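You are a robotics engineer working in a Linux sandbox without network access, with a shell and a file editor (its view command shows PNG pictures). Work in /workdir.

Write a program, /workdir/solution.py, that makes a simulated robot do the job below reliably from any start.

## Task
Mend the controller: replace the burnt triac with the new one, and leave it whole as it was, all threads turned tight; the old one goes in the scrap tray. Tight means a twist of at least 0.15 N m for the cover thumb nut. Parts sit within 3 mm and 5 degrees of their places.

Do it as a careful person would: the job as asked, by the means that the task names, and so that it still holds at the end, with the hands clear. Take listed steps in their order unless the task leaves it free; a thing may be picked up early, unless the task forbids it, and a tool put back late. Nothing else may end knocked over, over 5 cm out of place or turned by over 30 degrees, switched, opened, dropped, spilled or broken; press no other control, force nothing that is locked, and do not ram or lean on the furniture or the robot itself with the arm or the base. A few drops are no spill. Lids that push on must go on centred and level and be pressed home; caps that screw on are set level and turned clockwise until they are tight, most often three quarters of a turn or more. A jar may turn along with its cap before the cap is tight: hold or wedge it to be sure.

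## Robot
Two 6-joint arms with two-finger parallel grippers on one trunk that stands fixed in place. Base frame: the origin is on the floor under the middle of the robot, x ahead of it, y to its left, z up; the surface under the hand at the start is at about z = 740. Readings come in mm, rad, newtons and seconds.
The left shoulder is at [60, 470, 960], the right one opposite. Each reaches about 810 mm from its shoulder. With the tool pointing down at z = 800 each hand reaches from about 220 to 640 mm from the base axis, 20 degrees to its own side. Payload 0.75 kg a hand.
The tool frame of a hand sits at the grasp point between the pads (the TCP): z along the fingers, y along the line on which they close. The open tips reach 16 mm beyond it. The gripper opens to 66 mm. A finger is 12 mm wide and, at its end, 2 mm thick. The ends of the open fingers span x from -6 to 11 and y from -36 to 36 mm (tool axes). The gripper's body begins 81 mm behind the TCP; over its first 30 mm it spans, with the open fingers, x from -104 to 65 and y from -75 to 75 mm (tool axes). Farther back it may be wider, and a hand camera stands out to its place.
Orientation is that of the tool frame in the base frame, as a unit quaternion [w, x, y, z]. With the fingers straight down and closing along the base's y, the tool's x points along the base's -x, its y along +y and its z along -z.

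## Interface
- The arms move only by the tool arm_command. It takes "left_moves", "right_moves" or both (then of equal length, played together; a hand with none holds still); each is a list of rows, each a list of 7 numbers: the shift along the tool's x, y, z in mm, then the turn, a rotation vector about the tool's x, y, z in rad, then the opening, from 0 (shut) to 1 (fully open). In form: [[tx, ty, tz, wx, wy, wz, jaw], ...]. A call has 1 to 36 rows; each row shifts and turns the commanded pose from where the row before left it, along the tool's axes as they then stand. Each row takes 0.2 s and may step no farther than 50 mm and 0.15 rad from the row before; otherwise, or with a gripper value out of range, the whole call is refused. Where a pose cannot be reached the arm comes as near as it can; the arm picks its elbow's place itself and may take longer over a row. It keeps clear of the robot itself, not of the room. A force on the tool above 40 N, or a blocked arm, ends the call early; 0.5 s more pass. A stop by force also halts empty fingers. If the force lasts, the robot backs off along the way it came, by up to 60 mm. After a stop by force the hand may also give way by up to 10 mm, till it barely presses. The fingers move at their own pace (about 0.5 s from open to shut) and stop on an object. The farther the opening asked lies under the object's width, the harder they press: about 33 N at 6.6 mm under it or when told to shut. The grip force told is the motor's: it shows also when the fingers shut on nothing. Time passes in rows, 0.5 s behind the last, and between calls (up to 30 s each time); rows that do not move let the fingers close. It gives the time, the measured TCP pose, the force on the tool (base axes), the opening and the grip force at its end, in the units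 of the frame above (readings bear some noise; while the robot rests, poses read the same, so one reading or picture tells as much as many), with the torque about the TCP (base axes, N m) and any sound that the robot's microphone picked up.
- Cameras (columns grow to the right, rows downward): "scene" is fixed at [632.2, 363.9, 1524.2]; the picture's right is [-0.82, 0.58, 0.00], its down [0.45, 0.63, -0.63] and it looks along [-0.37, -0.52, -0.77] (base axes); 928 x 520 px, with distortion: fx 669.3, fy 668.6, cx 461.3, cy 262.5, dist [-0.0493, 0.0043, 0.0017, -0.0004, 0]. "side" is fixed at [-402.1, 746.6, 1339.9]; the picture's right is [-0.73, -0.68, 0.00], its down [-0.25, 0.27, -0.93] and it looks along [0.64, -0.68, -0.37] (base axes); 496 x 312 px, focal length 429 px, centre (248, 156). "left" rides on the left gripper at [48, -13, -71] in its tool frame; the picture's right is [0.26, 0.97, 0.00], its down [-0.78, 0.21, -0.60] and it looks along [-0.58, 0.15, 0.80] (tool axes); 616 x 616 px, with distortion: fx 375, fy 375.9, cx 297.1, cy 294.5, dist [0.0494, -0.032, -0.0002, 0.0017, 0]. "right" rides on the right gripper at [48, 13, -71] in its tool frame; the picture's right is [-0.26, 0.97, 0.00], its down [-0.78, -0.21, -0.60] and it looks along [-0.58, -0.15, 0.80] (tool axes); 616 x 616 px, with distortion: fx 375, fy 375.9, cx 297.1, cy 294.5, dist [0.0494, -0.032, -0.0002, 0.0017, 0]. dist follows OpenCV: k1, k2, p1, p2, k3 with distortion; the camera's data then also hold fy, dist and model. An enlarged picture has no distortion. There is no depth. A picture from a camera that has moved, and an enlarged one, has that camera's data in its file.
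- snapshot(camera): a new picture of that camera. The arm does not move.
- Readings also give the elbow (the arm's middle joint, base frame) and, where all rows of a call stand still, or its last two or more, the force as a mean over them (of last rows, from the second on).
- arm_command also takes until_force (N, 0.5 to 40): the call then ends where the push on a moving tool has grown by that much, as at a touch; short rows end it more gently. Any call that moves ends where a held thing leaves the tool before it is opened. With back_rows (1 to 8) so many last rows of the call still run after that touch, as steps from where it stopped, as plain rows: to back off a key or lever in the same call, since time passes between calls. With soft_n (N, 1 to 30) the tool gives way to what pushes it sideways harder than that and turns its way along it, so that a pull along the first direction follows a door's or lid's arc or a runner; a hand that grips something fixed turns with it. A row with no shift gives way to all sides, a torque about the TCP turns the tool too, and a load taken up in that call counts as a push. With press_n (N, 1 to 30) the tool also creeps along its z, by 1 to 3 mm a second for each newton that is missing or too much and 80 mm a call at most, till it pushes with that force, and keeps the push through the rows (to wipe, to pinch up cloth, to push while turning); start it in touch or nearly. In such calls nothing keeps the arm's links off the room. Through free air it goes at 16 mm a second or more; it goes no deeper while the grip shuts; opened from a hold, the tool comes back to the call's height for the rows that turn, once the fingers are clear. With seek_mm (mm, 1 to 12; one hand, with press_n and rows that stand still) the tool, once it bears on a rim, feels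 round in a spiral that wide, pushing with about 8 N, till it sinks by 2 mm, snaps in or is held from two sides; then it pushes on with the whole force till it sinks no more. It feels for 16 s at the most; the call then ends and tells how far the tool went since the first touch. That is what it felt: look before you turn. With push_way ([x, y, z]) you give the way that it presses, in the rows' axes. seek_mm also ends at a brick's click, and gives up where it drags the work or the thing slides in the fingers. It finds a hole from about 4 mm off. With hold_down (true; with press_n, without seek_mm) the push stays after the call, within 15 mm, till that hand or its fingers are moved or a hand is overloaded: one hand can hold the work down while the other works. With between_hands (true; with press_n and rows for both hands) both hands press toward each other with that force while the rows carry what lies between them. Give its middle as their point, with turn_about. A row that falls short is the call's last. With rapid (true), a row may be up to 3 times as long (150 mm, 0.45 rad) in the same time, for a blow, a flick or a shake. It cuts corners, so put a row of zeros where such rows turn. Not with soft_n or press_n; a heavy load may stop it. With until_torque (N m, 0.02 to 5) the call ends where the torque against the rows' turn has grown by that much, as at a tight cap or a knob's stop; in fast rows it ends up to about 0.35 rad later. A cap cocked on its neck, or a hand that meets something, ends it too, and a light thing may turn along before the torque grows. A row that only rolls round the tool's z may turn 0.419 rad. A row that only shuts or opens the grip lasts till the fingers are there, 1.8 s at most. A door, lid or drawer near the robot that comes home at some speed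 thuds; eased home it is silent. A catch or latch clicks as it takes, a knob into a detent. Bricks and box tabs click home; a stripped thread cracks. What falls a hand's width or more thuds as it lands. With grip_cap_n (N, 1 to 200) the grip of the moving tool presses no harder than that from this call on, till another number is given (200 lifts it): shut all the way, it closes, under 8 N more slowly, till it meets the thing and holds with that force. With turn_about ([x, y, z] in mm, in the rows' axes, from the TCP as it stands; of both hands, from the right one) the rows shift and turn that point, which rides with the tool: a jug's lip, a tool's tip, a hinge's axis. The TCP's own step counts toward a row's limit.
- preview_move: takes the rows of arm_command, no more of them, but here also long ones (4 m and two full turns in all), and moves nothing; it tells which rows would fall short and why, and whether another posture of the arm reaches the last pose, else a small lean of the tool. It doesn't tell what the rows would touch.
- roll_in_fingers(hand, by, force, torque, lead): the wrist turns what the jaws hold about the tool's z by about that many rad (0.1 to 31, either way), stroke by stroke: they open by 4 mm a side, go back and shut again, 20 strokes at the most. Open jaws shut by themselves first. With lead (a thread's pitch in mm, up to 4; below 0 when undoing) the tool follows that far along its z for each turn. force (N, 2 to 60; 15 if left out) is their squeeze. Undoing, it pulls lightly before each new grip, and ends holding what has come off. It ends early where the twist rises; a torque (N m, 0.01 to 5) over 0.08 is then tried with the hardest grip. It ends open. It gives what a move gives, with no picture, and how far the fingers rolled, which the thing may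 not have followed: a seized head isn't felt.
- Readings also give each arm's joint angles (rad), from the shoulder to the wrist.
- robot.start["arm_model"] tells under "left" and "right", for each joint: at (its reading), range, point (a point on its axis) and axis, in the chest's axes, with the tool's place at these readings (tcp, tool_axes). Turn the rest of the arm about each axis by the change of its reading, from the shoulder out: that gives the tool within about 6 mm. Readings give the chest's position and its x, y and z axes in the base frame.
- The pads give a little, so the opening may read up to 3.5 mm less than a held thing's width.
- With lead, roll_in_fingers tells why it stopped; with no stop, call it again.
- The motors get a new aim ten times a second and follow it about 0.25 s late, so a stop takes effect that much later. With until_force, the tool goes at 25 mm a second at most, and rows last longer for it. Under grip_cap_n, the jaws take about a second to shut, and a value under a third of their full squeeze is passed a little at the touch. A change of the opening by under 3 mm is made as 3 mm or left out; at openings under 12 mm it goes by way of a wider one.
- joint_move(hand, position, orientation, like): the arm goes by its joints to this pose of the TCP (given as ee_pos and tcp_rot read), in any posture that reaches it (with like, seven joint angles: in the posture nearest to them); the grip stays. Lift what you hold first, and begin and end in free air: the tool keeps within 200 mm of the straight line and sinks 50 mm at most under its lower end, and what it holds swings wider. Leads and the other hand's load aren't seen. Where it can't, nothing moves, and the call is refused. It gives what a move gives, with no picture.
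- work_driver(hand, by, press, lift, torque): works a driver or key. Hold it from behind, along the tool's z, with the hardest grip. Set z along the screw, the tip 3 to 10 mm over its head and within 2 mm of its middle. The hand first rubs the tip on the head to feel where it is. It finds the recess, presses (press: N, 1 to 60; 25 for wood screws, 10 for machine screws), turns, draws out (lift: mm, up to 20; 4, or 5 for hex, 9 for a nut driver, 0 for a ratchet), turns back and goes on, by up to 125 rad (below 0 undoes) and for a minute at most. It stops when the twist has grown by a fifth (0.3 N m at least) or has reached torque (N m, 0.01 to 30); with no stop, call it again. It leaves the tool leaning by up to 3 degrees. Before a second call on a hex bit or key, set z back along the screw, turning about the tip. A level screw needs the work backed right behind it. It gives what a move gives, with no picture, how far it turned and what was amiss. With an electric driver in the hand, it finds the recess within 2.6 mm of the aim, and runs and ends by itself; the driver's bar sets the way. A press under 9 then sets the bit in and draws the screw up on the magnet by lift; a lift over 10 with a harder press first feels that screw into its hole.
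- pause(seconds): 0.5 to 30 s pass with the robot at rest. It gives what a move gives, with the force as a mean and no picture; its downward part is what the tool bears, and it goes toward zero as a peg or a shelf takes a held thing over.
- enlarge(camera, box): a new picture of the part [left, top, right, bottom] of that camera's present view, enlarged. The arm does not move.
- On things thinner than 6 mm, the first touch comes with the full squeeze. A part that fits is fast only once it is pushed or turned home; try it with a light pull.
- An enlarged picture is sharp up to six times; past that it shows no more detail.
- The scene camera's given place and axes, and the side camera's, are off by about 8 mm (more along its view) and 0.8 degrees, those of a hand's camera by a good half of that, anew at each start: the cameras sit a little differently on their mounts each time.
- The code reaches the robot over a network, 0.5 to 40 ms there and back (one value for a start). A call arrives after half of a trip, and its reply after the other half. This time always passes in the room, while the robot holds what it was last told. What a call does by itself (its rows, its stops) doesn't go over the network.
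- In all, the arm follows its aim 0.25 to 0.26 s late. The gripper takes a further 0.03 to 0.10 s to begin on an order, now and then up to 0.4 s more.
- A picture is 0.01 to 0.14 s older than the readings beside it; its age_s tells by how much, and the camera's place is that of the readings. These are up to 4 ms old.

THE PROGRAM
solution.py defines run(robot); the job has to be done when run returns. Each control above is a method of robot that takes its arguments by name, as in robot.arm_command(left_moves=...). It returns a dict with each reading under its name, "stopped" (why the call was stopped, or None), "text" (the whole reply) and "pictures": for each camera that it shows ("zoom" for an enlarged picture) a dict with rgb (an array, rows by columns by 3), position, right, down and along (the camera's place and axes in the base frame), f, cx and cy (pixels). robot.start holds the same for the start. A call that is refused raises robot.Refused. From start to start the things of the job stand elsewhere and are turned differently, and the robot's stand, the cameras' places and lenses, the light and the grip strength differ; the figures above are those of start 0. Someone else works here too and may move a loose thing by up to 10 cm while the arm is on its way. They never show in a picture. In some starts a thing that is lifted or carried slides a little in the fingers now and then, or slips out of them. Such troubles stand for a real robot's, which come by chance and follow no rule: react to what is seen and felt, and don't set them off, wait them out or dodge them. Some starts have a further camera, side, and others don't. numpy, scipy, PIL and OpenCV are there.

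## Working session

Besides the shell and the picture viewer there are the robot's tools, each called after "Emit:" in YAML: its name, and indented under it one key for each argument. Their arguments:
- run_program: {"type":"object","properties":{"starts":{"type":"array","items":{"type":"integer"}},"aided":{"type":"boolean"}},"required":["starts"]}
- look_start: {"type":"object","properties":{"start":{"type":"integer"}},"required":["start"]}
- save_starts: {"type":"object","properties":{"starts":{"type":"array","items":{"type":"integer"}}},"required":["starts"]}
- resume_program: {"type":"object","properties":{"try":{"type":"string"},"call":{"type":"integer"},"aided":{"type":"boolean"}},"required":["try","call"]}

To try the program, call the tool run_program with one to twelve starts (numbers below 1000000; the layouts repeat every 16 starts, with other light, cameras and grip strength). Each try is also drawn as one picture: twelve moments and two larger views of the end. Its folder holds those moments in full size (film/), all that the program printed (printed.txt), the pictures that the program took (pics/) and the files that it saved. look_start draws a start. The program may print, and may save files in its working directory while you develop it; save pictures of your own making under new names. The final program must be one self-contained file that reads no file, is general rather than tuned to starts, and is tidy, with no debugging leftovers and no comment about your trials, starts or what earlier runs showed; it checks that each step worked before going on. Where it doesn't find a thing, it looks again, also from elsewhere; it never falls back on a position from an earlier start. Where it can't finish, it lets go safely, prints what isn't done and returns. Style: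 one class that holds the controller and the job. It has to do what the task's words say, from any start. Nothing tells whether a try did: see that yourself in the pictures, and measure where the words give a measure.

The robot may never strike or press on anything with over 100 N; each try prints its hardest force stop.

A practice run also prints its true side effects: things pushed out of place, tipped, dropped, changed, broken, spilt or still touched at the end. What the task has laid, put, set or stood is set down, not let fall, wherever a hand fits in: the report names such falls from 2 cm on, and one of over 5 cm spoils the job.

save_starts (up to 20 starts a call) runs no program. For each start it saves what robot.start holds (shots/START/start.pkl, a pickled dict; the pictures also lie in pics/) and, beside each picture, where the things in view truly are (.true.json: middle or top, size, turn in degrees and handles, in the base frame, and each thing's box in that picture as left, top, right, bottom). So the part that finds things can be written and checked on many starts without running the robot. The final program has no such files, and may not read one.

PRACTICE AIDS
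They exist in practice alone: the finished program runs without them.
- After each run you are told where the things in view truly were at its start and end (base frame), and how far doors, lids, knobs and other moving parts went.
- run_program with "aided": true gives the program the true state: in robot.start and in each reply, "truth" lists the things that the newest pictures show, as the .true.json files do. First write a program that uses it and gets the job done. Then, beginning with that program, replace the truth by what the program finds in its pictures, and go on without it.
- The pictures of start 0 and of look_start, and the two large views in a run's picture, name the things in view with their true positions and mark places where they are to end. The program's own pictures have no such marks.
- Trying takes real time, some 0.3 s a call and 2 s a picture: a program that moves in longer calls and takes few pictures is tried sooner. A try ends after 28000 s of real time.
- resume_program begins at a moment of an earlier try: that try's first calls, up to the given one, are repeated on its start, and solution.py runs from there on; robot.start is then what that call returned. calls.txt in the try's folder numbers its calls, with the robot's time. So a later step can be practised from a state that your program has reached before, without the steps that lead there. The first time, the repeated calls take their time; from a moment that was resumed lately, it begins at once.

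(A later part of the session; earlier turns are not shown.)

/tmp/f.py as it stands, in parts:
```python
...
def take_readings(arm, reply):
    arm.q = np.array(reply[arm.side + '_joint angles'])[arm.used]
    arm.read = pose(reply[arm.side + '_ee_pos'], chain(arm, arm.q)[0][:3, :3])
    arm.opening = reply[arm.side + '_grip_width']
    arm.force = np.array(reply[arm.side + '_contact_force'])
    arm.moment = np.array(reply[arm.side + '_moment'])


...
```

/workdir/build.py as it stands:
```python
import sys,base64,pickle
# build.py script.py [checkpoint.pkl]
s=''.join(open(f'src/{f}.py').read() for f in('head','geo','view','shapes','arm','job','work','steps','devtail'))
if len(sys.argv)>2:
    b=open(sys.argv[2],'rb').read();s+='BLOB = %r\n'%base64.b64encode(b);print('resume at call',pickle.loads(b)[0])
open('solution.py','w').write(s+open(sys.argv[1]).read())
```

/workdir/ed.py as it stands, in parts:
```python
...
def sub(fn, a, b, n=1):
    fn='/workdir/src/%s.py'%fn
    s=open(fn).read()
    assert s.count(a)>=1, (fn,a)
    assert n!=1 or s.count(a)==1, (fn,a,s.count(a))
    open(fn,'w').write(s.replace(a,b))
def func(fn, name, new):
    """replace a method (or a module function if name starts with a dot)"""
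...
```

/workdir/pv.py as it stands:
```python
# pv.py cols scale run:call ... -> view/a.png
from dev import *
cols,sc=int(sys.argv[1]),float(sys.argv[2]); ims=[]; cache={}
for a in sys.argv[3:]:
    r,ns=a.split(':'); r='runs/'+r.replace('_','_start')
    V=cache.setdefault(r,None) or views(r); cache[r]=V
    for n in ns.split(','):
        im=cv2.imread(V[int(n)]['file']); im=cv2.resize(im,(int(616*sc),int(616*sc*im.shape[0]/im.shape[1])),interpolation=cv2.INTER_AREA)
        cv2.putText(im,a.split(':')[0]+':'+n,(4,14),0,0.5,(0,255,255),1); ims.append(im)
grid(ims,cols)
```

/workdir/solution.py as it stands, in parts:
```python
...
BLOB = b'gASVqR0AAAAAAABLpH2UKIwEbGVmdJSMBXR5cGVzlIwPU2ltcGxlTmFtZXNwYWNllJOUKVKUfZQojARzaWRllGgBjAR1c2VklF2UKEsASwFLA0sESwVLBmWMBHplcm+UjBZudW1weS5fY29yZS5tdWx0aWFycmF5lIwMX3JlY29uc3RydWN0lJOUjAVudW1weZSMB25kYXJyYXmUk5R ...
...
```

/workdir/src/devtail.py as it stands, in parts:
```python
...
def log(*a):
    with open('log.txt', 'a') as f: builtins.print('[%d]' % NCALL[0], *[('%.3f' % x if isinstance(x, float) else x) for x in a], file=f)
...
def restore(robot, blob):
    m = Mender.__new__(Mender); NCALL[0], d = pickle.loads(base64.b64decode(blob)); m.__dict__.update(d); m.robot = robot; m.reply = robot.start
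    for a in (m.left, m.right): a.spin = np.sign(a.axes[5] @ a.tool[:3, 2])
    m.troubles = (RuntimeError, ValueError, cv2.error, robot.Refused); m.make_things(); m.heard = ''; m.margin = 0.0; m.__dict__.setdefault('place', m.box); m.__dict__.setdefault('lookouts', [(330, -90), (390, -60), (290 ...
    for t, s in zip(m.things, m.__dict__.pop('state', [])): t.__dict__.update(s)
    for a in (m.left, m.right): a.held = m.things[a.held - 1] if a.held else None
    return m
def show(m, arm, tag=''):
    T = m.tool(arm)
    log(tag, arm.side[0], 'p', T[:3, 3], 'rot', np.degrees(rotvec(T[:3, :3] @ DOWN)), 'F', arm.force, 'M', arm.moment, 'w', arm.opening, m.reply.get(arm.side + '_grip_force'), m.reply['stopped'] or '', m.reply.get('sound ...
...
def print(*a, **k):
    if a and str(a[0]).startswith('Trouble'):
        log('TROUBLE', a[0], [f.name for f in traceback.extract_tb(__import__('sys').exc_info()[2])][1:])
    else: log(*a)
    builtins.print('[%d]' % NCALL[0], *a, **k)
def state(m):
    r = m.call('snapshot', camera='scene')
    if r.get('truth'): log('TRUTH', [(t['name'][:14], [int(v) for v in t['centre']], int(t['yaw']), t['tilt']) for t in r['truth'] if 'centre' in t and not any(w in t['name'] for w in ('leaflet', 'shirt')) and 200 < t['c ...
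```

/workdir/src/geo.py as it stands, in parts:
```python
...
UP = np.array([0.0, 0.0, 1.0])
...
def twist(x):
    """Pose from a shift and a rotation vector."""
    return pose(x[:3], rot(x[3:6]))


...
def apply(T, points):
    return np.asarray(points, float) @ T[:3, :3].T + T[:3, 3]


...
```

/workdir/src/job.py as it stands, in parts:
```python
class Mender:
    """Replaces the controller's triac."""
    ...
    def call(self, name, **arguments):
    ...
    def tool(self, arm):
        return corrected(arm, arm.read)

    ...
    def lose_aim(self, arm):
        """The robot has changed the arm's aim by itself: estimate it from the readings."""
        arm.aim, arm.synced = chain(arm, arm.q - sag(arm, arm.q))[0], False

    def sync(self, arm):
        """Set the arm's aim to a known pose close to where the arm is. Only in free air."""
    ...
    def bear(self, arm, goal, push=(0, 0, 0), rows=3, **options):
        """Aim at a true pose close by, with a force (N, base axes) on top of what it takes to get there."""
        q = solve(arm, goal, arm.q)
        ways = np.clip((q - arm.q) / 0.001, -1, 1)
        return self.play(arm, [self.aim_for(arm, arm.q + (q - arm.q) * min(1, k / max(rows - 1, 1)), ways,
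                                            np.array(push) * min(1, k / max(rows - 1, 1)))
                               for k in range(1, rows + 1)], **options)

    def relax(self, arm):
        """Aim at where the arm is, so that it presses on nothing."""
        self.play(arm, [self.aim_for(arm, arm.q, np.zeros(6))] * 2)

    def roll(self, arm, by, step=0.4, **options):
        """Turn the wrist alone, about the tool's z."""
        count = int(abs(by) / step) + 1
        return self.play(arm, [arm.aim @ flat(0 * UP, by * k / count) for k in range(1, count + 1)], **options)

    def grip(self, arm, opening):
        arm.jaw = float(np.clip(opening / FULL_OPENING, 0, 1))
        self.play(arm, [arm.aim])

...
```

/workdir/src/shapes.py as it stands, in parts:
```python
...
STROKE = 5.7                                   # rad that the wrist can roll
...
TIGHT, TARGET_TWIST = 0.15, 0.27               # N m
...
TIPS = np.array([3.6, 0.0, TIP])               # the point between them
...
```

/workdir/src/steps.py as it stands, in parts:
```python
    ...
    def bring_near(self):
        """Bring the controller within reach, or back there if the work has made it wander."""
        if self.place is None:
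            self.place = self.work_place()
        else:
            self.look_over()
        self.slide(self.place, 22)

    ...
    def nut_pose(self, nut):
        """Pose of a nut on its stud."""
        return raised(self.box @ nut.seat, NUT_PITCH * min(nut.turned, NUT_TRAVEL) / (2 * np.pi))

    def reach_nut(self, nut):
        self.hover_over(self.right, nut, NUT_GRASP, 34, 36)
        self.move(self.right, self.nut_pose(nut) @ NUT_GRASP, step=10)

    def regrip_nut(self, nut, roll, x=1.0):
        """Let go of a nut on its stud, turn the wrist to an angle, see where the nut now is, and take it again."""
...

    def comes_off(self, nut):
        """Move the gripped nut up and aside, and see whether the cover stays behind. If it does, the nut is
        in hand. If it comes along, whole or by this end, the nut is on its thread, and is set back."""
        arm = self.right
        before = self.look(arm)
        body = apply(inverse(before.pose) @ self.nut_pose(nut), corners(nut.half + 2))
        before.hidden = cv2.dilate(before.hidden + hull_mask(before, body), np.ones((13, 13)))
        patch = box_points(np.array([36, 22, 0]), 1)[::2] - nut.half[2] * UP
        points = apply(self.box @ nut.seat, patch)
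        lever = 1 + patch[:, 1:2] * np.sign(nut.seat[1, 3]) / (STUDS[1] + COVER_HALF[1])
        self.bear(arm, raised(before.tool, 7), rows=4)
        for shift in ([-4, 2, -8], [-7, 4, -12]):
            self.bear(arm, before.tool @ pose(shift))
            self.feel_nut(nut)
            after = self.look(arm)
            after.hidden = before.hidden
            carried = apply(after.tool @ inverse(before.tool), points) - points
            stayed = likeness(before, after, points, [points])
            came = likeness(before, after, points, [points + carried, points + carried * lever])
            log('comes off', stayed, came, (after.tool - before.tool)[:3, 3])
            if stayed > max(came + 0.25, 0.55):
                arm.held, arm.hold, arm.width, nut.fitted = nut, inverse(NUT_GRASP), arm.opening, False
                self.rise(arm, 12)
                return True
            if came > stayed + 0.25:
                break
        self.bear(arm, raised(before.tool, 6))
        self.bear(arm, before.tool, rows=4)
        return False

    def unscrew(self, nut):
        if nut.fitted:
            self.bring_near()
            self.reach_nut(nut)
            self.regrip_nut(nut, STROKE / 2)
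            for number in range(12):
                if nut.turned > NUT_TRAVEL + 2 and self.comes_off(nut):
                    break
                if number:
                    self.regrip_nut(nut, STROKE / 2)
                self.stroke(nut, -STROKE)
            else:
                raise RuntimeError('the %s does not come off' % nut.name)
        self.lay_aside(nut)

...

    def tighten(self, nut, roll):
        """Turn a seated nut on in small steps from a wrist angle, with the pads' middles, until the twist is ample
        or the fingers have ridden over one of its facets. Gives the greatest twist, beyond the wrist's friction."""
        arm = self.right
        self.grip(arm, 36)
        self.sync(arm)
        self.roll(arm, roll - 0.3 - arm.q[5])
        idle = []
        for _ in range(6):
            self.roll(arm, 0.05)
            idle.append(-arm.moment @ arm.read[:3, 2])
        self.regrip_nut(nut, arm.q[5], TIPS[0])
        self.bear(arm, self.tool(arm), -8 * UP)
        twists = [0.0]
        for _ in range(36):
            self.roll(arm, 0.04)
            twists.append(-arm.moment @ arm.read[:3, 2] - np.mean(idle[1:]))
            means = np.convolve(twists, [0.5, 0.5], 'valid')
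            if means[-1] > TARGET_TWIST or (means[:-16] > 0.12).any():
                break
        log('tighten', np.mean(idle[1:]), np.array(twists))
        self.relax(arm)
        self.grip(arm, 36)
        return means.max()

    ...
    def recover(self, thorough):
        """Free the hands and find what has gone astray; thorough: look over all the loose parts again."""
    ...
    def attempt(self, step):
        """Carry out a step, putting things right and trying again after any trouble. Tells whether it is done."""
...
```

```bash
cd /workdir && grep -l "not between" runs/0[34]*/printed.txt; grep -h "stroke\|!!\|TROUBLE" runs/041_start121/log.txt | cut -c1-200 | tail -24; grep -c "" runs/041_start121/calls.txt; diff <(sed -n 1,2000p runs/041_start121/solution.py) <(sed -n 1,2000p runs/044_start121/solution.py) | cut -c1-200 | head -50
```

```text
runs/032_start11/printed.txt
runs/032_start2/printed.txt
runs/032_start4/printed.txt
runs/033_start15/printed.txt
runs/041_start121/printed.txt
[115] stroke -5.687 11.375 [-0.12 -0.05 -0.08] 22.800
[123] stroke -5.692 17.067 [-0.17  0.02 -0.04] 22.300
[129] stroke -5.688 22.755 [-0.17 -0.11 -0.06] 22.300
[136] stroke -5.688 28.443 [-0.11 -0.13 -0.06] 22.300
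[142] stroke -5.692 34.135 [-0.21 -0.11 -0.04] 22.300
[149] stroke -5.688 39.823 [-0.05  0.   -0.01] 22.500
[176] !! stopped in row 6 (right hand): the held thing left the tool; the commanded  []
[176] stroke -2.162 2.162 [0.07 0.   0.  ] 0.000
[176] TROUBLE Trouble: the left nut is not between the fingers. ['<lambda>', 'unscrew', 'stroke', 'feel_nut']
[200] !! stopped in row 6 (right hand): the force on the tool passed its limit at 40 []
[200] stroke -1.531 3.693 [0.08 0.02 0.04] 0.000
[200] TROUBLE Trouble: the left nut is not between the fingers. ['<lambda>', 'unscrew', 'stroke', 'feel_nut']
[242] !! stopped in row 4 (right hand): the held thing left the tool; the commanded  []
[242] stroke -1.405 5.098 [ 0.09 -0.04 -0.01] 0.000
[242] TROUBLE Trouble: the left nut is not between the fingers. ['<lambda>', 'unscrew', 'stroke', 'feel_nut']
[266] !! stopped in row 7 (right hand): the held thing left the tool; the commanded  []
[266] stroke -2.423 7.521 [ 0.02 -0.03  0.08] 0.000
[266] TROUBLE Trouble: the left nut is not between the fingers. ['<lambda>', 'unscrew', 'stroke', 'feel_nut']
[305] !! stopped in row 7 (right hand): the held thing left the tool; the commanded  []
[305] stroke -2.342 9.863 [0.02 0.   0.03] 0.000
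[305] TROUBLE Trouble: the left nut is not between the fingers. ['<lambda>', 'unscrew', 'stroke', 'feel_nut']
[342] !! stopped in row 7 (right hand): the held thing left the tool; the commanded  []
[342] stroke -2.440 12.303 [ 0.05 -0.03  0.03] 0.000
[342] TROUBLE Trouble: the left nut is not between the fingers. ['<lambda>', 'unscrew', 'stroke', 'feel_nut']
349
```

View /workdir/runs/041_start121/film.png

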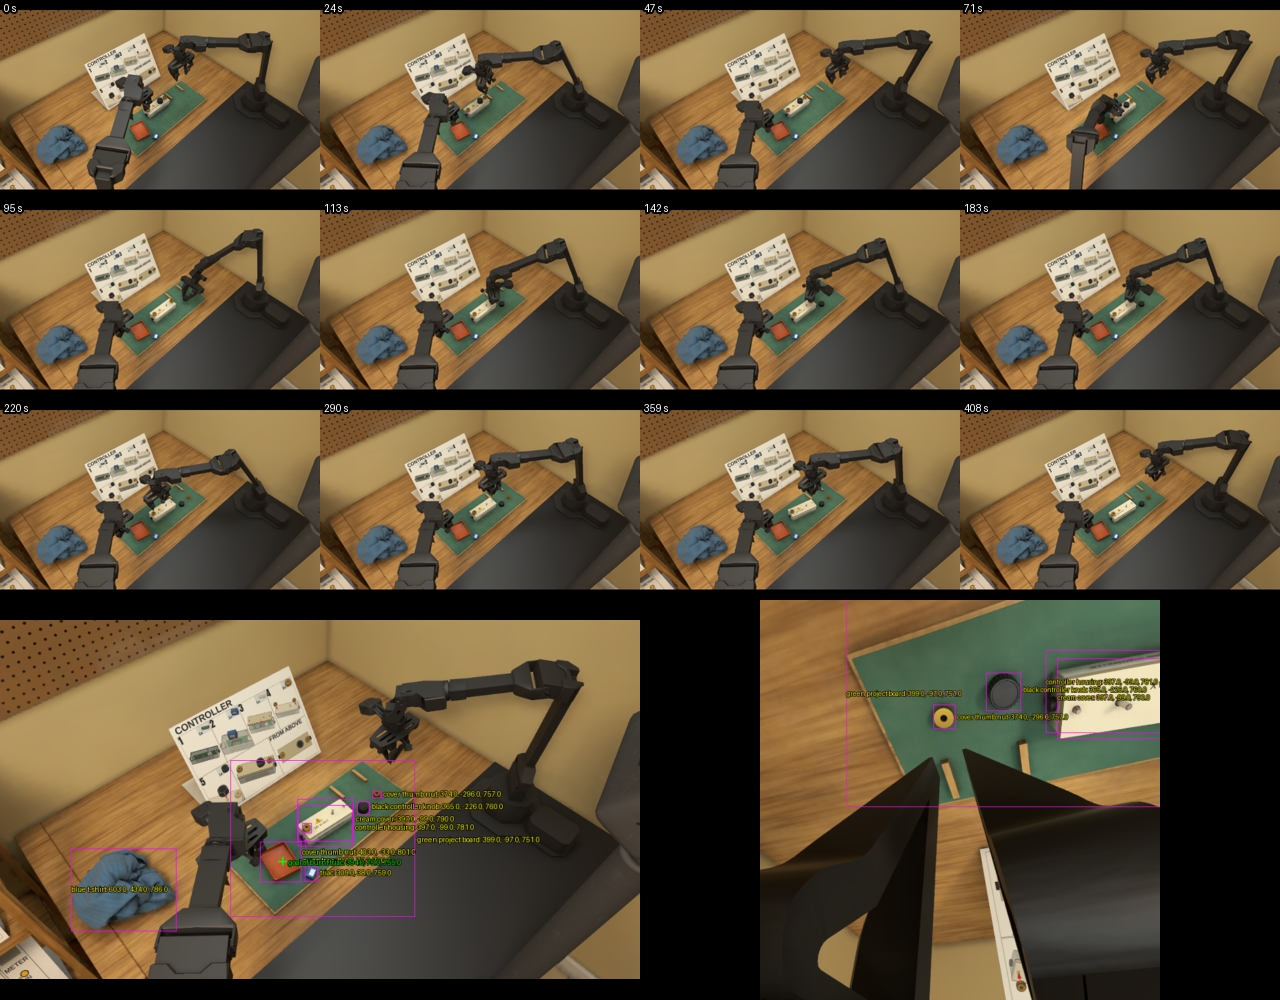

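```bash
cd /workdir && grep "TRUTH" runs/041_start121/log.txt | tail -3; for r in 032_start11 032_start2 032_start4 033_start15; do echo $r; grep -B4 -A1 "not between" runs/$r/log.txt | cut -c1-200 | head -14; done
```

```text
[96] TRUTH [('cream cover', [398, -104, 790], -90, 0), ('triac', [309, 38, 759], -66, 90), ('cover thumb nu', [398, -38, 801], -90, 0), ('cover thumb nu', [398, -170, 801], -90, 0), ('black controll', [365, -226, 760], -90, 0), ('controller hou', [398, -104, 781], -90, 0), ('green project ', [399, -97, 751], -90, 0), ('scrap tray', [394, 75, 760], -13, 0)]
[164] TRUTH [('cream cover', [397, -103, 790], -91, 0), ('triac', [309, 38, 759], -66, 90), ('cover thumb nu', [398, -37, 801], -91, 0), ('cover thumb nu', [374, -296, 757], -80, 0), ('black controll', [365, -226, 760], -90, 0), ('controller hou', [397, -103, 781], -91, 0), ('green project ', [399, -97, 751], -90, 0), ('scrap tray', [394, 75, 760], -13, 0)]
[343] TRUTH [('cream cover', [397, -99, 790], -96, 0), ('triac', [309, 38, 759], -66, 90), ('cover thumb nu', [403, -33, 801], -139, 0), ('cover thumb nu', [374, -296, 757], -80, 0), ('black controll', [365, -226, 760], -90, 0), ('controller hou', [397, -99, 781], -96, 0), ('green project ', [399, -97, 751], -90, 0), ('scrap tray', [394, 75, 760], -13, 0)]
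032_start11
[427] stroke 5.690 22.021 [-0.07 -0.04  0.05] 22.300
[435] stroke 5.686 16.335 [-0.06 -0.03  0.07] 22.600
[440] stroke 5.692 10.643 [0.08 0.11 0.08] 22.300
[448] stroke 5.689 4.954 [0.1 0.  0.1] 21.700
[454] TROUBLE Trouble: the right nut is not between the fingers. ['<lambda>', 'screw_on', 'regrip_nut']
[461] controller 0.966 0.775 [-4.09 -3.83 -0.1  -0.01 -0.26 -3.04]
032_start2
[415] stroke 5.697 4.996 [0.08 0.03 0.1 ] 21.400
[422] !! stopped in row 36 (right hand): the torque grew by the amount asked; the co []
[422] stroke 5.688 0 [ 0.11 -0.01 -0.13] 21.400
[437] settled 3 [-0.21  2.92 -0.8   1.16 -7.63  3.59]
[439] TROUBLE Trouble: the right nut is not between the fingers. ['<lambda>', 'screw_on', 'tighten', 'regrip_nut']
[446] controller 0.951 0.938 [ 6.99  3.76 -0.09 -0.08  0.02  5.53]
032_start4
[375] lined up [ 0.68 -0.57  9.92 -0.8   0.06  0.17] [ 1.8   0.09 12.1 ]
[376] touch [ 1.54  0.2   6.96 -0.13 -0.1   0.25]
[377] stroke 3.568 33.432 [-0.04  0.01  0.07] 22.400
[383] settled 3 [-1.23 -0.83 -0.6   2.99 -7.03  3.72]
[385] TROUBLE Trouble: the right nut is not between the fingers. ['<lambda>', 'screw_on', 'regrip_nut']
[392] sight right nut 0.038 0.929 [-11.04   9.03   0.2   -0.    -0.    -0.  ]
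--
[445] stroke 3.528 33.472 [-0.1   0.11  0.02] 22.700
[451] stroke 5.690 27.782 [0.05 0.   0.  ] 22.400
[457] stroke 5.681 22.101 [-0.1   0.07  0.06] 22.400
[462] settled 3 [  1.25  -0.09  -0.98   6.23 -16.36   3.92]
[464] TROUBLE Trouble: the right nut is not between the fingers. ['<lambda>', 'screw_on', 'regrip_nut']
[471] controller 0.966 0.807 [ 0.65 -2.09 -0.32 -0.16 -0.22  0.44]
--
033_start15
[196] stroke -5.680 17.054 [ 0.1   0.01 -0.09] 22.400
[199] sight left nut 0.845 1.000 [ 3.52  1.6   0.76 -0.07  0.1  -0.  ]
[202] settled 3 [ -1.5   -1.46  -2.39   6.45 -11.19  -1.26]
[205] stroke -5.690 22.744 [ 0.15  0.02 -0.09] 20.500
[205] TROUBLE Trouble: the left nut is not between the fingers. ['<lambda>', 'unscrew', 'stroke', 'feel_nut']
[213]   spot left nut [399.36 -18.93 799.25] 23.838 25.269 0.857 1.000
```

```bash
cd /workdir && python3 pv.py 4 0.5 041_121:172,187,196,234,262 044_121:172,177,180 2>&1 | tail -3; sed -n 1,60p dev.py
```

```text
    im=cv2.imread(V[int(n)]['file']); im=cv2.resize(im,(int(616*sc),int(616*sc*im.shape[0]/im.shape[1])),interpolation=cv2.INTER_AREA)
                  ~^^^^^^^^
KeyError: 177
import os
os.environ.setdefault('OMP_NUM_THREADS','1');os.environ.setdefault('OPENBLAS_NUM_THREADS','1')
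from types import SimpleNamespace
import numpy as np, cv2, json, glob, pickle, sys, time, itertools
from scipy.spatial.transform import Rotation
from scipy.optimize import least_squares
np.set_printoptions(precision=2,suppress=True,linewidth=190)
exec(compile(''.join(open(f'/workdir/src/{_f}.py').read() for _f in ['geo','view','shapes','arm','job','work','steps']),'src','exec'))
def load(fn):
    p=json.load(open(fn[:-4]+'.json')); p['rgb']=cv2.imread(fn)[...,::-1].copy(); return make_view(p)
def overlay(v,items,sc=1,crop=None):
    im=cv2.resize(v.rgb[...,::-1],None,fx=sc,fy=sc,interpolation=cv2.INTER_CUBIC)
    for uv,col in items:
        for p in uv:
            if abs(p).max()<5000: cv2.circle(im,tuple(np.round(((p+.5)*sc-.5)*16).astype(int).tolist()),14,col,-1,cv2.LINE_AA,4)
    if crop is not None: im=im[int(crop[1]*sc):int(crop[3]*sc),int(crop[0]*sc):int(crop[2]*sc)]
    return im
def grid(ims,cols,fn='view/a.png'):
    h=max(i.shape[0] for i in ims);w=max(i.shape[1] for i in ims)
    ims=[np.pad(i,((0,h-i.shape[0]),(0,w-i.shape[1]),(0,0))) for i in ims]
    while len(ims)%cols: ims.append(ims[0]*0)
    cv2.imwrite(fn,np.vstack([np.hstack(ims[k:k+cols]) for k in range(0,len(ims),cols)]))
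def log(*a): print(*[('%.3f' % x if isinstance(x, float) else x) for x in a])
def views(run):
    """pictures of a dev run with the poses that the program gave them: {call: view}"""
    meta=[];f=open(run+'/views.pkl','rb')
    while True:
        try: meta.append(pickle.load(f))
        except EOFError: break
    fs=[x for x in sorted(glob.glob(run+'/pics/*.json'),key=lambda x:int(x.split('/')[-1].split('_')[0])) if 'true' not in x and '/000_' not in x]
    js=[(x,np.array(json.load(open(x))['position']),json.load(open(x))['f']) for x in fs];out={};k=0
    for m in meta:
        while k<len(js) and abs(js[k][1]-m['told'][:3,3]).max()>0.01:k+=1
        if k==len(js):break
        m['file']=js[k][0][:-5]+'.png';k+=1;out[m['n']]=m
    return out
def getview(m):
    v=load(m['file']);v.pose=m['pose'];v.tool=m['tool'];v.opening=m['opening'];v.meta=m
    Mender.hide_fingers(None,SimpleNamespace(mount=m['mount']),v);return v
```

```bash
cd /workdir && cat > t6.py <<'EOF'
def look(robot, tag):
    r = robot.snapshot(camera='right')
    t = [(t['name'][-4:], [round(v,1) for v in t['centre']], int(t['yaw']), t['tilt']) for t in r.get('truth') or [] if ('nut' in t['name'] and t['centre'][2] > 780) or 'hous' in t['name']]
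    builtins.print(tag, t)
def rd(r):
    builtins.print('   ', r['right_ee_pos'], r['right_joint angles'], r['right_contact_force'], r['right_moment'], r['right_grip_width'], r['right_grip_force'], r['stopped'])
def run(robot):
    rd(robot.start)
    look(robot, 'before')
    r = robot.arm_command(right_moves=[[0, 0, 0, 0, 0, -0.38, 0]] * 15)
    rd(r)
    look(robot, 'after')
    robot.snapshot(camera='scene')
EOF
python3 build.py t6.py
```

```text
(no output)
```

Emit:
resume_program:
  try: "041_start121"
  call: 175
  aided: true

```text
start 121: the program ran to its end; ended at 211 s after 4 calls; force stops 0; side effects: mend nut0 is still touched; picture: runs/045_start121/film.png
truly, at the start (base frame, mm): cream cover middle [444.0, -97.0, 790.0], turned -90.0 degrees; triac middle [309.0, 38.0, 759.0], turned -66.0 degrees; cover thumb nut middle [444.0, -31.0, 801.0], turned -90.0 degrees; cover thumb nut middle [444.0, -163.0, 801.0], turned -90.0 degrees; black controller knob middle [444.0, -123.0, 807.0], turned -90.0 degrees; scrap tray top [394.0, 75.0, 755.0], turned -13.0 degrees; controller housing middle [444.0, -97.0, 781.0], turned -90.0 degrees; green project board middle [399.0, -97.0, 751.0], turned -90.0 degrees; scrap tray middle [394.0, 75.0, 760.0], turned -13.0 degrees; controller leaflet middle [727.0, -96.0, 873.0], turned -91.0 degrees
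truly, at the end (base frame, mm): cream cover middle [397.0, -104.0, 790.0], turned -90.0 degrees; triac middle [309.0, 38.0, 759.0], turned -66.0 degrees; cover thumb nut middle [397.0, -38.0, 802.0], turned -129.0 degrees; cover thumb nut middle [374.0, -296.0, 757.0], turned -80.0 degrees; black controller knob middle [365.0, -226.0, 760.0], turned -90.0 degrees; scrap tray top [394.0, 75.0, 755.0], turned -13.0 degrees; controller housing middle [397.0, -104.0, 781.0], turned -90.0 degrees; green project board middle [399.0, -97.0, 751.0], turned -90.0 degrees; scrap tray middle [394.0, 75.0, 760.0], turned -13.0 degrees; controller leaflet middle [727.0, -96.0, 873.0], turned -91.0 degrees; blue t-shirt middle [603.0, 434.0, 786.0], its own corners (two of the hem, then the upper outer ends) [[561.0, 336.0, 742.0], [579.0, 368.0, 741.0], [642.0, 337.0, 770.0], [629.0, 338.0, 744.0]], the middle of its top edge [624.0, 493.0, 819.0], 12% lying open
    [398.7, -35.9, 813.6] [0.909, 0.86, 0.0, 1.042, -0.005, 1.236, 2.843] [1.3, 1.1, 0.7] [0.06, 0.14, 0.09] 22.3 32.7 None
before [(' nut', [398.0, -37.0, 801.0], -91, 0), ('sing', [397.0, -103.0, 781.0], -91, 0)]
    [398.0, -36.4, 814.5] [0.911, 0.862, 0.0, 1.035, -0.007, 1.248, -2.847] [-0.8, 2.0, 1.8] [-0.17, -0.05, -0.06] 22.3 32.7 None
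after [(' nut', [397.0, -38.0, 802.0], -129, 0), ('sing', [397.0, -104.0, 781.0], -90, 0)]
```

```bash
cd /workdir && cat > t7.py <<'EOF'
def look(robot, tag):
    r = robot.snapshot(camera='right')
    t = [(t['name'][-4:], [round(v,1) for v in t['centre']], int(t['yaw']), t['tilt']) for t in r.get('truth') or [] if ('nut' in t['name'] and t['centre'][2] > 780) or 'hous' in t['name']]
    builtins.print(tag, t)
def rd(r):
    builtins.print('   ', r['right_ee_pos'], r['right_joint angles'], r['right_contact_force'], r['right_moment'], r['right_grip_width'], r['right_grip_force'], r['stopped'])
def run(robot):
    rd(robot.start)
    look(robot, 'before')
    robot.snapshot(camera='scene')
EOF
python3 build.py t7.py
```

```text
(no output)
```

Emit:
resume_program:
  try: "041_start121"
  call: 176
  aided: true

```text
start 121: the program ran to its end; ended at 210 s after 2 calls; force stops 0; side effects: none; picture: runs/046_start121/film.png
truly, at the start (base frame, mm): cream cover middle [444.0, -97.0, 790.0], turned -90.0 degrees; triac middle [309.0, 38.0, 759.0], turned -66.0 degrees; cover thumb nut middle [444.0, -31.0, 801.0], turned -90.0 degrees; cover thumb nut middle [444.0, -163.0, 801.0], turned -90.0 degrees; black controller knob middle [444.0, -123.0, 807.0], turned -90.0 degrees; scrap tray top [394.0, 75.0, 755.0], turned -13.0 degrees; controller housing middle [444.0, -97.0, 781.0], turned -90.0 degrees; green project board middle [399.0, -97.0, 751.0], turned -90.0 degrees; scrap tray middle [394.0, 75.0, 760.0], turned -13.0 degrees; controller leaflet middle [727.0, -96.0, 873.0], turned -91.0 degrees
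truly, at the end (base frame, mm): cream cover middle [401.0, -103.0, 790.0], turned -93.0 degrees; triac middle [309.0, 38.0, 759.0], turned -66.0 degrees; cover thumb nut middle [404.0, -37.0, 801.0], turned -137.0 degrees; cover thumb nut middle [374.0, -296.0, 757.0], turned -80.0 degrees; black controller knob middle [365.0, -226.0, 760.0], turned -90.0 degrees; scrap tray top [394.0, 75.0, 755.0], turned -13.0 degrees; controller housing middle [401.0, -103.0, 781.0], turned -93.0 degrees; green project board middle [399.0, -97.0, 751.0], turned -90.0 degrees; scrap tray middle [394.0, 75.0, 760.0], turned -13.0 degrees; controller leaflet middle [727.0, -96.0, 873.0], turned -91.0 degrees; blue t-shirt middle [603.0, 434.0, 786.0], its own corners (two of the hem, then the upper outer ends) [[561.0, 336.0, 742.0], [579.0, 368.0, 741.0], [642.0, 337.0, 770.0], [629.0, 338.0, 744.0]], the middle of its top edge [624.0, 493.0, 819.0], 12% lying open
    [387.6, -31.6, 815.9] [0.927, 0.859, 0.0, 1.035, 0.005, 1.262, 0.681] [-2.2, -3.3, -0.4] [0.04, -0.01, 0.04] 0.0 25.8 stopped in row 6 (right hand): the held thing left the tool; the commanded pose is now the measured one
before [(' nut', [404.0, -37.0, 801.0], -137, 0), ('sing', [401.0, -103.0, 781.0], -93, 0)]
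```

```bash
cd /workdir && cat > t8.py <<'EOF'
def nuts(m):
    r = m.call('snapshot', camera='right')
    return [(t['name'][-4:], [round(v,1) for v in t['centre']], int(t['yaw']), t['tilt']) for t in r.get('truth') or [] if ('nut' in t['name'] and t['centre'][2] > 780) or 'hous' in t['name']]
def run(robot):
    m = restore(robot, BLOB)
    arm, nut = m.right, m.nuts[1]
    take_readings(arm, robot.start); m.lose_aim(arm); arm.jaw = 0.0
    m.recover(False)
    m.bring_near()
    m.reach_nut(nut)
    m.regrip_nut(nut, STROKE / 2, TIPS[0])
    m.bear(arm, m.tool(arm), -8 * UP)
    show(m, arm, 'start'); log(nuts(m), m.nut_pose(nut)[:3, 3], apply(m.tool(arm), TIPS))
    for k in range(40):
        m.roll(arm, -0.04)
        show(m, arm, '%.2f' % arm.q[5])
        if k % 4 == 3: log('      ', nuts(m))
        if arm.opening < 15: break
EOF
python3 build.py t8.py runs/041_start121/ck_s05.pkl
```

```text
resume at call 164
```

Emit:
resume_program:
  try: "041_start121"
  call: 176
  aided: true

```text
start 121: the program ran to its end; ended at 262 s after 72 calls; force stops 0; side effects: mend nut0 is still touched; picture: runs/047_start121/film.png
truly, at the start (base frame, mm): cream cover middle [444.0, -97.0, 790.0], turned -90.0 degrees; triac middle [309.0, 38.0, 759.0], turned -66.0 degrees; cover thumb nut middle [444.0, -31.0, 801.0], turned -90.0 degrees; cover thumb nut middle [444.0, -163.0, 801.0], turned -90.0 degrees; black controller knob middle [444.0, -123.0, 807.0], turned -90.0 degrees; scrap tray top [394.0, 75.0, 755.0], turned -13.0 degrees; controller housing middle [444.0, -97.0, 781.0], turned -90.0 degrees; green project board middle [399.0, -97.0, 751.0], turned -90.0 degrees; scrap tray middle [394.0, 75.0, 760.0], turned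 -13.0 degrees; controller leaflet middle [727.0, -96.0, 873.0], turned -91.0 degrees
truly, at the end (base frame, mm): cream cover middle [399.0, -103.0, 790.0], turned -91.0 degrees; triac middle [309.0, 38.0, 759.0], turned -66.0 degrees; cover thumb nut middle [401.0, -37.0, 801.0], turned -132.0 degrees; cover thumb nut middle [374.0, -296.0, 757.0], turned -80.0 degrees; black controller knob middle [365.0, -226.0, 760.0], turned -90.0 degrees; scrap tray top [394.0, 75.0, 755.0], turned -13.0 degrees; controller housing middle [399.0, -103.0, 781.0], turned -91.0 degrees; green project board middle [399.0, -97.0, 751.0], turned -90.0 degrees; scrap tray middle [394.0, 75.0, 760.0], turned -13.0 degrees; controller leaflet middle [727.0, -96.0, 873.0], turned -91.0 degrees; blue t-shirt middle [603.0, 434.0, 786.0], its own corners (two of the hem, then the upper outer ends) [[561.0, 336.0, 742.0], [579.0, 368.0, 741.0], [642.0, 337.0, 770.0], [629.0, 338.0, 744.0]], the middle of its top edge [624.0, 493.0, 819.0], 12% lying open
```

```bash
cd /workdir && cat runs/047_start121/log.txt | cut -c1-170
```

```text
[172] controller? 0.975 0.883 [ 399.34 -100.08  750.86] -0.048
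[172] controller? 0.754 0.883 [ 399.37 -100.1   750.88] 3.093
[172] controller? 0.975 0.883 [ 399.33 -100.08  750.86] -0.048
[174] controller 0.950 0.912 [ 0.25 -1.54 -0.13 -0.09 -0.14  0.04]
[176] controller 0.927 0.537 [ 0.51  0.69  0.3  -0.18 -0.13 -0.07]
[180] sight left nut 0.857 1.000 [-0.02  0.48  0.21  0.08 -0.06 -0.  ]
[185] start r p [402.29 -37.2  814.56] rot [  -0.86   -0.15 -110.31] F [ 0.5  1.2 11.1] M [-0.12  0.08 -0.03] w 22.800 32.700  
[186] [(' nut', [404.0, -37.0, 801.0], -137, 0), ('sing', [401.0, -103.0, 781.0], -93, 0)] [402.97 -34.38 801.52] [403.4  -33.97 798.52]
[187] 2.80 r p [402.29 -37.4  814.46] rot [  -0.86   -0.14 -108.31] F [-2.2 -1.6  5.9] M [ 0.02 -0.13 -0.28] w 22.800 32.700  
[188] 2.76 r p [402.   -37.7  814.56] rot [  -1.11   -0.19 -106.01] F [-2.6 -2.8  5.8] M [ 0.02 -0.11 -0.24] w 22.800 33.000  
[189] 2.72 r p [402.2  -37.5  814.46] rot [  -0.98   -0.14 -103.78] F [-1.7  0.   6.8] M [-0.05  0.   -0.22] w 22.800 32.600  
[190] 2.68 r p [402.19 -37.8  814.46] rot [  -1.1    -0.15 -101.49] F [-3.1 -2.   4.4] M [ 0.01 -0.13 -0.16] w 22.800 33.000  
[191]        [(' nut', [404.0, -37.0, 801.0], -137, 0), ('sing', [401.0, -103.0, 781.0], -93, 0)]
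[192] 2.64 r p [402.4  -37.7  814.26] rot [ -0.9   -0.09 -99.2 ] F [-0.1  1.8 10.3] M [-0.06  0.01 -0.12] w 22.500 33.300  
[193] 2.60 r p [402.39 -38.   814.16] rot [ -0.96  -0.08 -96.67] F [-2.5 -2.6  6.2] M [ 0.01 -0.14 -0.16] w 22.500 32.800  
[194] 2.56 r p [402.89 -37.8  813.85] rot [ -0.89  -0.05 -94.5 ] F [-0.4  1.4  8.3] M [-0.09  0.01 -0.11] w 22.300 32.600  
[195] 2.52 r p [402.89 -38.1  813.85] rot [ -0.95  -0.05 -92.49] F [-1.2 -2.6  4.8] M [ 0.04 -0.14 -0.23] w 22.300 33.300  
[196]        [(' nut', [404.0, -37.0, 801.0], -137, 0), ('sing', [401.0, -103.0, 781.0], -93, 0)]
[197] 2.48 r p [403.   -37.9  813.75] rot [ -0.95  -0.03 -90.37] F [-1.4 -0.3  6.4] M [-0.07  0.   -0.29] w 22.300 32.700  
[198] 2.44 r p [403.   -37.9  813.66] rot [ -1.07  -0.02 -88.08] F [-2.7 -1.7  4.2] M [ 0.06 -0.18 -0.36] w 22.300 32.500  
[199] 2.40 r p [403.19 -37.7  813.35] rot [ -0.93   0.01 -85.79] F [1.  2.6 7.7] M [-0.04 -0.02 -0.35] w 22.500 33.000  
[200] 2.37 r p [403.19 -38.1  813.46] rot [ -0.93   0.02 -83.61] F [-2.5 -1.7  4.7] M [ 0.09 -0.16 -0.37] w 22.500 32.800  
[201]        [(' nut', [404.0, -37.0, 801.0], -136, 0), ('sing', [401.0, -103.0, 781.0], -93, 0)]
[202] 2.32 r p [403.09 -37.6  813.16] rot [ -0.92   0.04 -81.2 ] F [0.1 2.1 8.6] M [-0.03  0.01 -0.32] w 22.800 32.700  
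[203] 2.28 r p [403.19 -38.1  813.16] rot [ -1.16   0.06 -78.68] F [-1.6 -1.1  2.9] M [ 0.12 -0.18 -0.29] w 22.800 33.100  
[204] 2.24 r p [403.29 -37.9  812.95] rot [ -1.03   0.08 -76.51] F [0.1 1.8 8.3] M [-0.07  0.   -0.25] w 22.800 33.300  
[205] 2.20 r p [403.4  -37.79 812.75] rot [ -1.02   0.09 -74.39] F [0.4 1.6 6.9] M [-0.04 -0.03 -0.23] w 22.800 33.700  
[206]        [(' nut', [404.0, -37.0, 801.0], -136, 0), ('sing', [401.0, -103.0, 781.0], -93, 0)]
[207] 2.16 r p [403.58 -38.3  812.86] rot [ -1.01   0.12 -71.81] F [-0.9 -1.7  3.6] M [ 0.08 -0.14 -0.2 ] w 22.800 32.600  
[208] 2.12 r p [403.69 -38.2  812.66] rot [ -1.01   0.13 -69.75] F [2.  1.5 8.9] M [ 0.04 -0.01 -0.19] w 22.800 32.900  
[209] 2.08 r p [403.8  -38.1  812.45] rot [ -0.63   0.12 -67.11] F [0.8 1.6 6.4] M [ 0.16 -0.15 -0.03] w 22.500 33.200  
[210] 2.04 r p [404.   -38.49 812.45] rot [ -0.75   0.15 -65.05] F [0.8 0.9 4.4] M [ 0.11 -0.14 -0.13] w 22.500 33.000  
[211]        [(' nut', [404.0, -37.0, 801.0], -136, 0), ('sing', [401.0, -103.0, 781.0], -93, 0)]
[212] 2.00 r p [404.5  -38.99 812.55] rot [ -0.93   0.07 -62.78] F [-0.6 -0.8  3. ] M [ 0.13 -0.14 -0.19] w 22.300 33.100  
[213] 1.96 r p [404.9  -39.3  812.56] rot [ -0.99   0.09 -60.6 ] F [-0.1 -1.2  3.7] M [ 0.16 -0.12 -0.26] w 22.300 33.100  
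[214] 1.93 r p [404.9  -38.79 812.35] rot [ -0.98   0.11 -58.6 ] F [1.3 1.4 6.9] M [ 0.01 -0.02 -0.34] w 22.300 33.200  
[215] 1.89 r p [404.99 -38.9  812.15] rot [ -0.62   0.06 -56.42] F [0.8 1.7 5.6] M [ 0.11 -0.17 -0.41] w 22.300 33.400  
[216]        [(' nut', [404.0, -37.0, 801.0], -135, 0), ('sing', [401.0, -103.0, 781.0], -93, 0)]
[217] 1.85 r p [405.29 -39.   812.25] rot [ -0.73   0.1  -54.18] F [-1.1 -1.4  3.7] M [ 0.18 -0.18 -0.4 ] w 22.500 32.500  
[218] 1.81 r p [405.89 -39.49 812.35] rot [ -1.02   0.18 -51.84] F [ 0.2 -1.5  4.3] M [ 0.16 -0.13 -0.4 ] w 22.800 32.700  
[219] 1.77 r p [406.1  -39.49 812.14] rot [ -0.78   0.14 -49.54] F [3.1 3.1 8.7] M [ 0.05  0.05 -0.33] w 22.800 33.100  
[220] 1.73 r p [406.3  -39.59 812.14] rot [ -0.77   0.15 -47.25] F [0.9 1.7 2.3] M [ 0.08 -0.07 -0.31] w 22.800 33.200  
[221]        [(' nut', [404.0, -37.0, 801.0], -135, 0), ('sing', [401.0, -103.0, 781.0], -93, 0)]
[222] 1.69 r p [406.6  -39.79 812.24] rot [ -0.76   0.17 -44.96] F [1.1 1.6 2. ] M [ 0.09 -0.05 -0.33] w 22.800 32.700  
[223] 1.64 r p [407.   -39.89 812.24] rot [ -0.76   0.18 -42.55] F [2.7 3.2 2.9] M [ 0.02 -0.03 -0.28] w 23.000 33.200  
[224] 1.60 r p [407.4  -39.89 812.04] rot [ -0.6    0.27 -40.3 ] F [4.3 3.5 4.3] M [ 0.06 -0.01 -0.24] w 22.800 33.400  
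[225] 1.56 r p [407.6  -39.89 812.04] rot [ -0.59   0.28 -38.12] F [1.5 1.4 1.9] M [ 0.09 -0.11 -0.24] w 22.800 33.000  
[226]        [(' nut', [404.0, -37.0, 801.0], -134, 0), ('sing', [401.0, -103.0, 781.0], -93, 0)]
[227] 1.52 r p [408.2  -39.99 811.93] rot [ -0.52   0.14 -35.56] F [2.3 1.1 2.2] M [ 0.1  -0.02 -0.04] w 22.300 32.600  
[228] 1.48 r p [408.6  -39.99 811.93] rot [ -0.53   0.1  -33.37] F [4.8 4.6 3.8] M [ 0.04 -0.03 -0.2 ] w 22.300 32.500  
[229] 1.44 r p [408.6  -39.68 811.83] rot [ -0.35   0.22 -30.9 ] F [4.  3.6 3. ] M [ 0.01 -0.01 -0.22] w 22.300 32.800  
[230] 1.40 r p [408.71 -39.48 811.63] rot [ -0.29   0.2  -28.9 ] F [5.7 5.  6.7] M [-0.02  0.   -0.25] w 22.300 33.300  
[231]        [(' nut', [403.0, -37.0, 801.0], -134, 0), ('sing', [400.0, -103.0, 781.0], -93, 0)]
[232] 1.37 r p [406.9  -39.38 811.74] rot [ -0.5    0.43 -26.87] F [1.8 3.  3.2] M [ 0.08 -0.06 -0.32] w 22.300 32.900  
[233] 1.32 r p [406.9  -39.28 811.64] rot [ -0.44   0.54 -24.27] F [3.8 4.3 2.3] M [ 0.07  0.   -0.36] w 22.300 32.400  
[234] 1.28 r p [406.91 -39.18 811.64] rot [ -0.33   0.49 -22.09] F [3.2 3.4 2.5] M [ 0.08  0.03 -0.41] w 22.300 32.800  
[235] 1.25 r p [407.2  -39.08 811.54] rot [ -0.31   0.49 -20.09] F [2.4 3.8 1.8] M [ 0.06 -0.02 -0.38] w 22.300 33.000  
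[236]        [(' nut', [401.0, -37.0, 801.0], -132, 0), ('sing', [399.0, -103.0, 781.0], -91, 0)]
```

```bash
cd /workdir && cat > t6.py <<'EOF'
def look(robot, tag):
    r = robot.snapshot(camera='right')
    t = [(t['name'][-4:], [round(v,1) for v in t['centre']], int(t['yaw']), t['tilt']) for t in r.get('truth') or [] if ('nut' in t['name'] and t['centre'][2] > 780) or 'hous' in t['name']]
    builtins.print(tag, t)
def rd(r):
    builtins.print('   ', r['time_s'], r['right_ee_pos'], r['right_joint angles'], r['right_contact_force'], r['right_moment'], r['right_grip_width'], r['right_grip_force'], r['stopped'])
def run(robot):
    rd(robot.start)
    r = robot.arm_command(right_moves=[[0, 0, 0, 0, 0, -0.38, 0]] * 15)
    rd(r)
    look(robot, 'after')
EOF
python3 build.py t6.py
```

```text
(no output)
```

Emit:
resume_program:
  try: "041_start121"
  call: 175
  aided: true

```text
start 121: the program ran to its end; ended at 211 s after 2 calls; force stops 0; side effects: mend nut0 is still touched; picture: runs/048_start121/film.png
truly, at the start (base frame, mm): cream cover middle [444.0, -97.0, 790.0], turned -90.0 degrees; triac middle [309.0, 38.0, 759.0], turned -66.0 degrees; cover thumb nut middle [444.0, -31.0, 801.0], turned -90.0 degrees; cover thumb nut middle [444.0, -163.0, 801.0], turned -90.0 degrees; black controller knob middle [444.0, -123.0, 807.0], turned -90.0 degrees; scrap tray top [394.0, 75.0, 755.0], turned -13.0 degrees; controller housing middle [444.0, -97.0, 781.0], turned -90.0 degrees; green project board middle [399.0, -97.0, 751.0], turned -90.0 degrees; scrap tray middle [394.0, 75.0, 760.0], turned -13.0 degrees; controller leaflet middle [727.0, -96.0, 873.0], turned -91.0 degrees
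truly, at the end (base frame, mm): cream cover middle [397.0, -104.0, 790.0], turned -91.0 degrees; triac middle [309.0, 38.0, 759.0], turned -66.0 degrees; cover thumb nut middle [398.0, -38.0, 802.0], turned -129.0 degrees; cover thumb nut middle [374.0, -296.0, 757.0], turned -80.0 degrees; black controller knob middle [365.0, -226.0, 760.0], turned -90.0 degrees; scrap tray top [394.0, 75.0, 755.0], turned -13.0 degrees; controller housing middle [397.0, -104.0, 781.0], turned -91.0 degrees; green project board middle [399.0, -97.0, 751.0], turned -90.0 degrees; scrap tray middle [394.0, 75.0, 760.0], turned -13.0 degrees; controller leaflet middle [727.0, -96.0, 873.0], turned -91.0 degrees; blue t-shirt middle [603.0, 434.0, 786.0], its own corners (two of the hem, then the upper outer ends) [[561.0, 336.0, 742.0], [579.0, 368.0, 741.0], [642.0, 337.0, 770.0], [629.0, 338.0, 744.0]], the middle of its top edge [624.0, 493.0, 819.0], 12% lying open
    207.8 [398.7, -35.9, 813.6] [0.909, 0.86, 0.0, 1.042, -0.005, 1.236, 2.843] [1.3, 1.1, 0.7] [0.06, 0.14, 0.09] 22.3 32.7 None
    211.3 [398.3, -36.5, 814.1] [0.911, 0.859, 0.0, 1.04, -0.007, 1.241, -2.847] [-0.4, 0.4, 3.5] [-0.19, -0.07, -0.07] 22.3 32.7 None
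after [(' nut', [398.0, -38.0, 802.0], -129, 0), ('sing', [397.0, -104.0, 781.0], -91, 0)]
```

```bash
cd /workdir && ls runs/045_start121/pics runs/046_start121/pics; cat pf.py
```

```text
runs/045_start121/pics:
207_right.json
207_right.png
209_right.json
209_right.png
210_scene.json
210_scene.png

runs/046_start121/pics:
208_right.json
208_right.png
209_scene.json
209_scene.png
# pf.py cols scale files...
from dev import *
cols,sc=int(sys.argv[1]),float(sys.argv[2]); ims=[]
for f in sys.argv[3:]:
    im=cv2.imread(f); im=cv2.resize(im,(int(616*sc),int(616*sc*im.shape[0]/im.shape[1])),interpolation=cv2.INTER_AREA)
    cv2.putText(im,f.split('/')[-1],(4,14),0,0.5,(0,255,255),1); ims.append(im)
grid(ims,cols)
```

```bash
cd /workdir && python3 - <<'EOF'
import cv2, numpy as np
fs=['runs/045_start121/pics/207_right.png','runs/045_start121/pics/209_right.png','runs/046_start121/pics/208_right.png']
ims=[cv2.resize(cv2.imread(f)[200:420,190:410],None,fx=2,fy=2,interpolation=cv2.INTER_CUBIC) for f in fs]
cv2.imwrite('view/a.png',np.hstack(ims))
EOF
```

```text
(no output)
```

View /workdir/view/a.png

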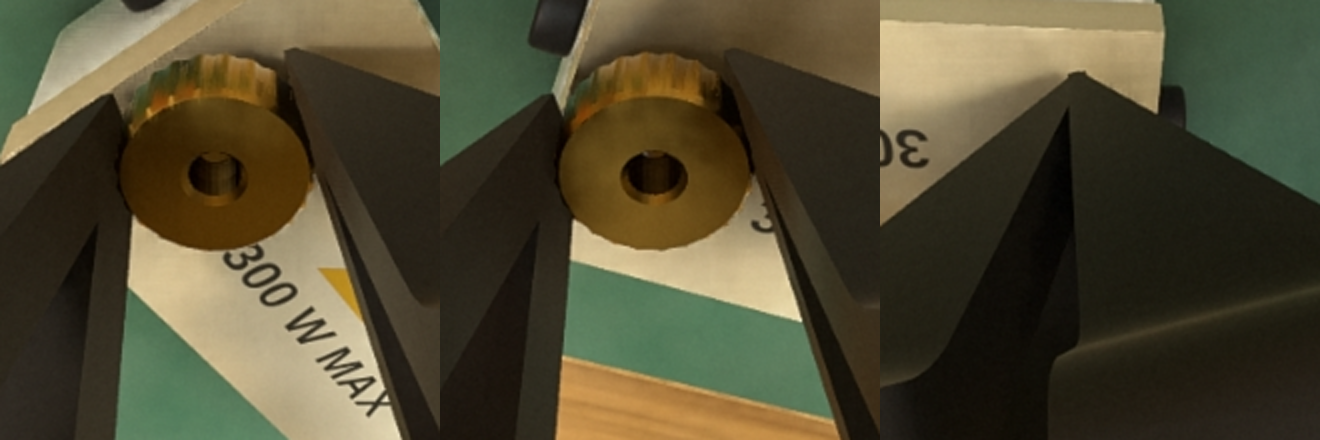

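```bash
cd /workdir && cat ed.py && cp -r src src_old6 && cat > e35.py <<'EOF'
from ed import *
func('steps','tighten','''    def tighten(self, nut, roll):
        """Turn a seated nut on until the twist is ample or the fingers have ridden over one of its facets.
        Gives the greatest twist."""
        for twists in self.twist_nut(nut, roll, 1, 36):
            if twists[-1] > TARGET_TWIST or (twists[:-16] > 0.12).any():
                break
        log('tighten', twists)
        self.relax(self.right)
        self.grip(self.right, 36)
        return twists.max()
''')
sub('steps','''    def comes_off(self, nut):''','''    def twist_nut(self, nut, roll, way, steps):
        """Take a nut with the pads' middles at a wrist angle, and turn it in small steps, clockwise if way is 1.
        After each, yields the twists so far, beyond the wrist's friction."""
        arm = self.right
        self.grip(arm, 36)
        self.sync(arm)
        self.roll(arm, roll - 0.3 * way - arm.q[5])
        idle = []
        for _ in range(6):
            self.roll(arm, 0.05 * way)
            idle.append(-way * arm.moment @ arm.read[:3, 2])
        self.regrip_nut(nut, arm.q[5], TIPS[0])
        self.bear(arm, self.tool(arm), -8 * UP)
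        twists = [0.0]
        for _ in range(steps):
            self.roll(arm, 0.04 * way)
            twists.append(-way * arm.moment @ arm.read[:3, 2] - np.mean(idle[1:]))
            yield np.convolve(twists, [0.5, 0.5], 'valid')

    def loosen(self, nut):
        """Turn a tight nut back slowly, until it runs freely."""
        for _ in range(8):
            for twists in self.twist_nut(nut, 0, -1, 26):
                if len(twists) > 12 and twists[-12:].mean() < 0.06:
                    log('loosened', twists)
                    nut.turned = 0.5
                    return self.relax(self.right)
            log('still tight', twists)
            self.relax(self.right)
        raise RuntimeError('the %s does not come loose' % nut.name)

    def comes_off(self, nut):''')
sub('steps','''            self.reach_nut(nut)
            self.regrip_nut(nut, STROKE / 2)
            for number in range(12):''','''            self.reach_nut(nut)
            if nut.turned < STROKE:
                self.loosen(nut)
            self.regrip_nut(nut, STROKE / 2)
            for number in range(12):''')
EOF
python3 e35.py && cat > t8.py <<'EOF'
def run(robot):
    m = restore(robot, BLOB)
    arm, nut = m.right, m.nuts[1]
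    take_readings(arm, robot.start); m.lose_aim(arm); arm.jaw = 0.0
    m.recover(False)
    _t = Mender.twist_nut
    def tw(self, *a):
        state(self)
        return _t(self, *a)
    Mender.twist_nut = tw
    m.attempt(lambda: m.unscrew(nut))
    state(m)
EOF
python3 build.py t8.py runs/041_start121/ck_s05.pkl
```

```text
import re
def sub(fn, a, b, n=1):
    fn='/workdir/src/%s.py'%fn
    s=open(fn).read()
    assert s.count(a)>=1, (fn,a)
    assert n!=1 or s.count(a)==1, (fn,a,s.count(a))
    open(fn,'w').write(s.replace(a,b))
def func(fn, name, new):
    """replace a method (or a module function if name starts with a dot)"""
    fn='/workdir/src/%s.py'%fn
    s=open(fn).read()
    if name[0]=='.':
        m=re.search(r'^def %s\(.*?(?=^[^ \n]|\Z)'%name[1:], s, re.S|re.M); gap='\n\n\n'
    else:
        m=re.search(r'^    def %s\(.*?(?=^    def |^    # ---|^[^ \n]|\Z)'%name, s, re.S|re.M)
        gap='\n\n' if m and m.end()<len(s) else '\n'
    assert m,(fn,name)
    open(fn,'w').write(s[:m.start()]+(new.lstrip('\n').rstrip()+gap if new.strip() else '')+s[m.end():])
resume at call 164
```

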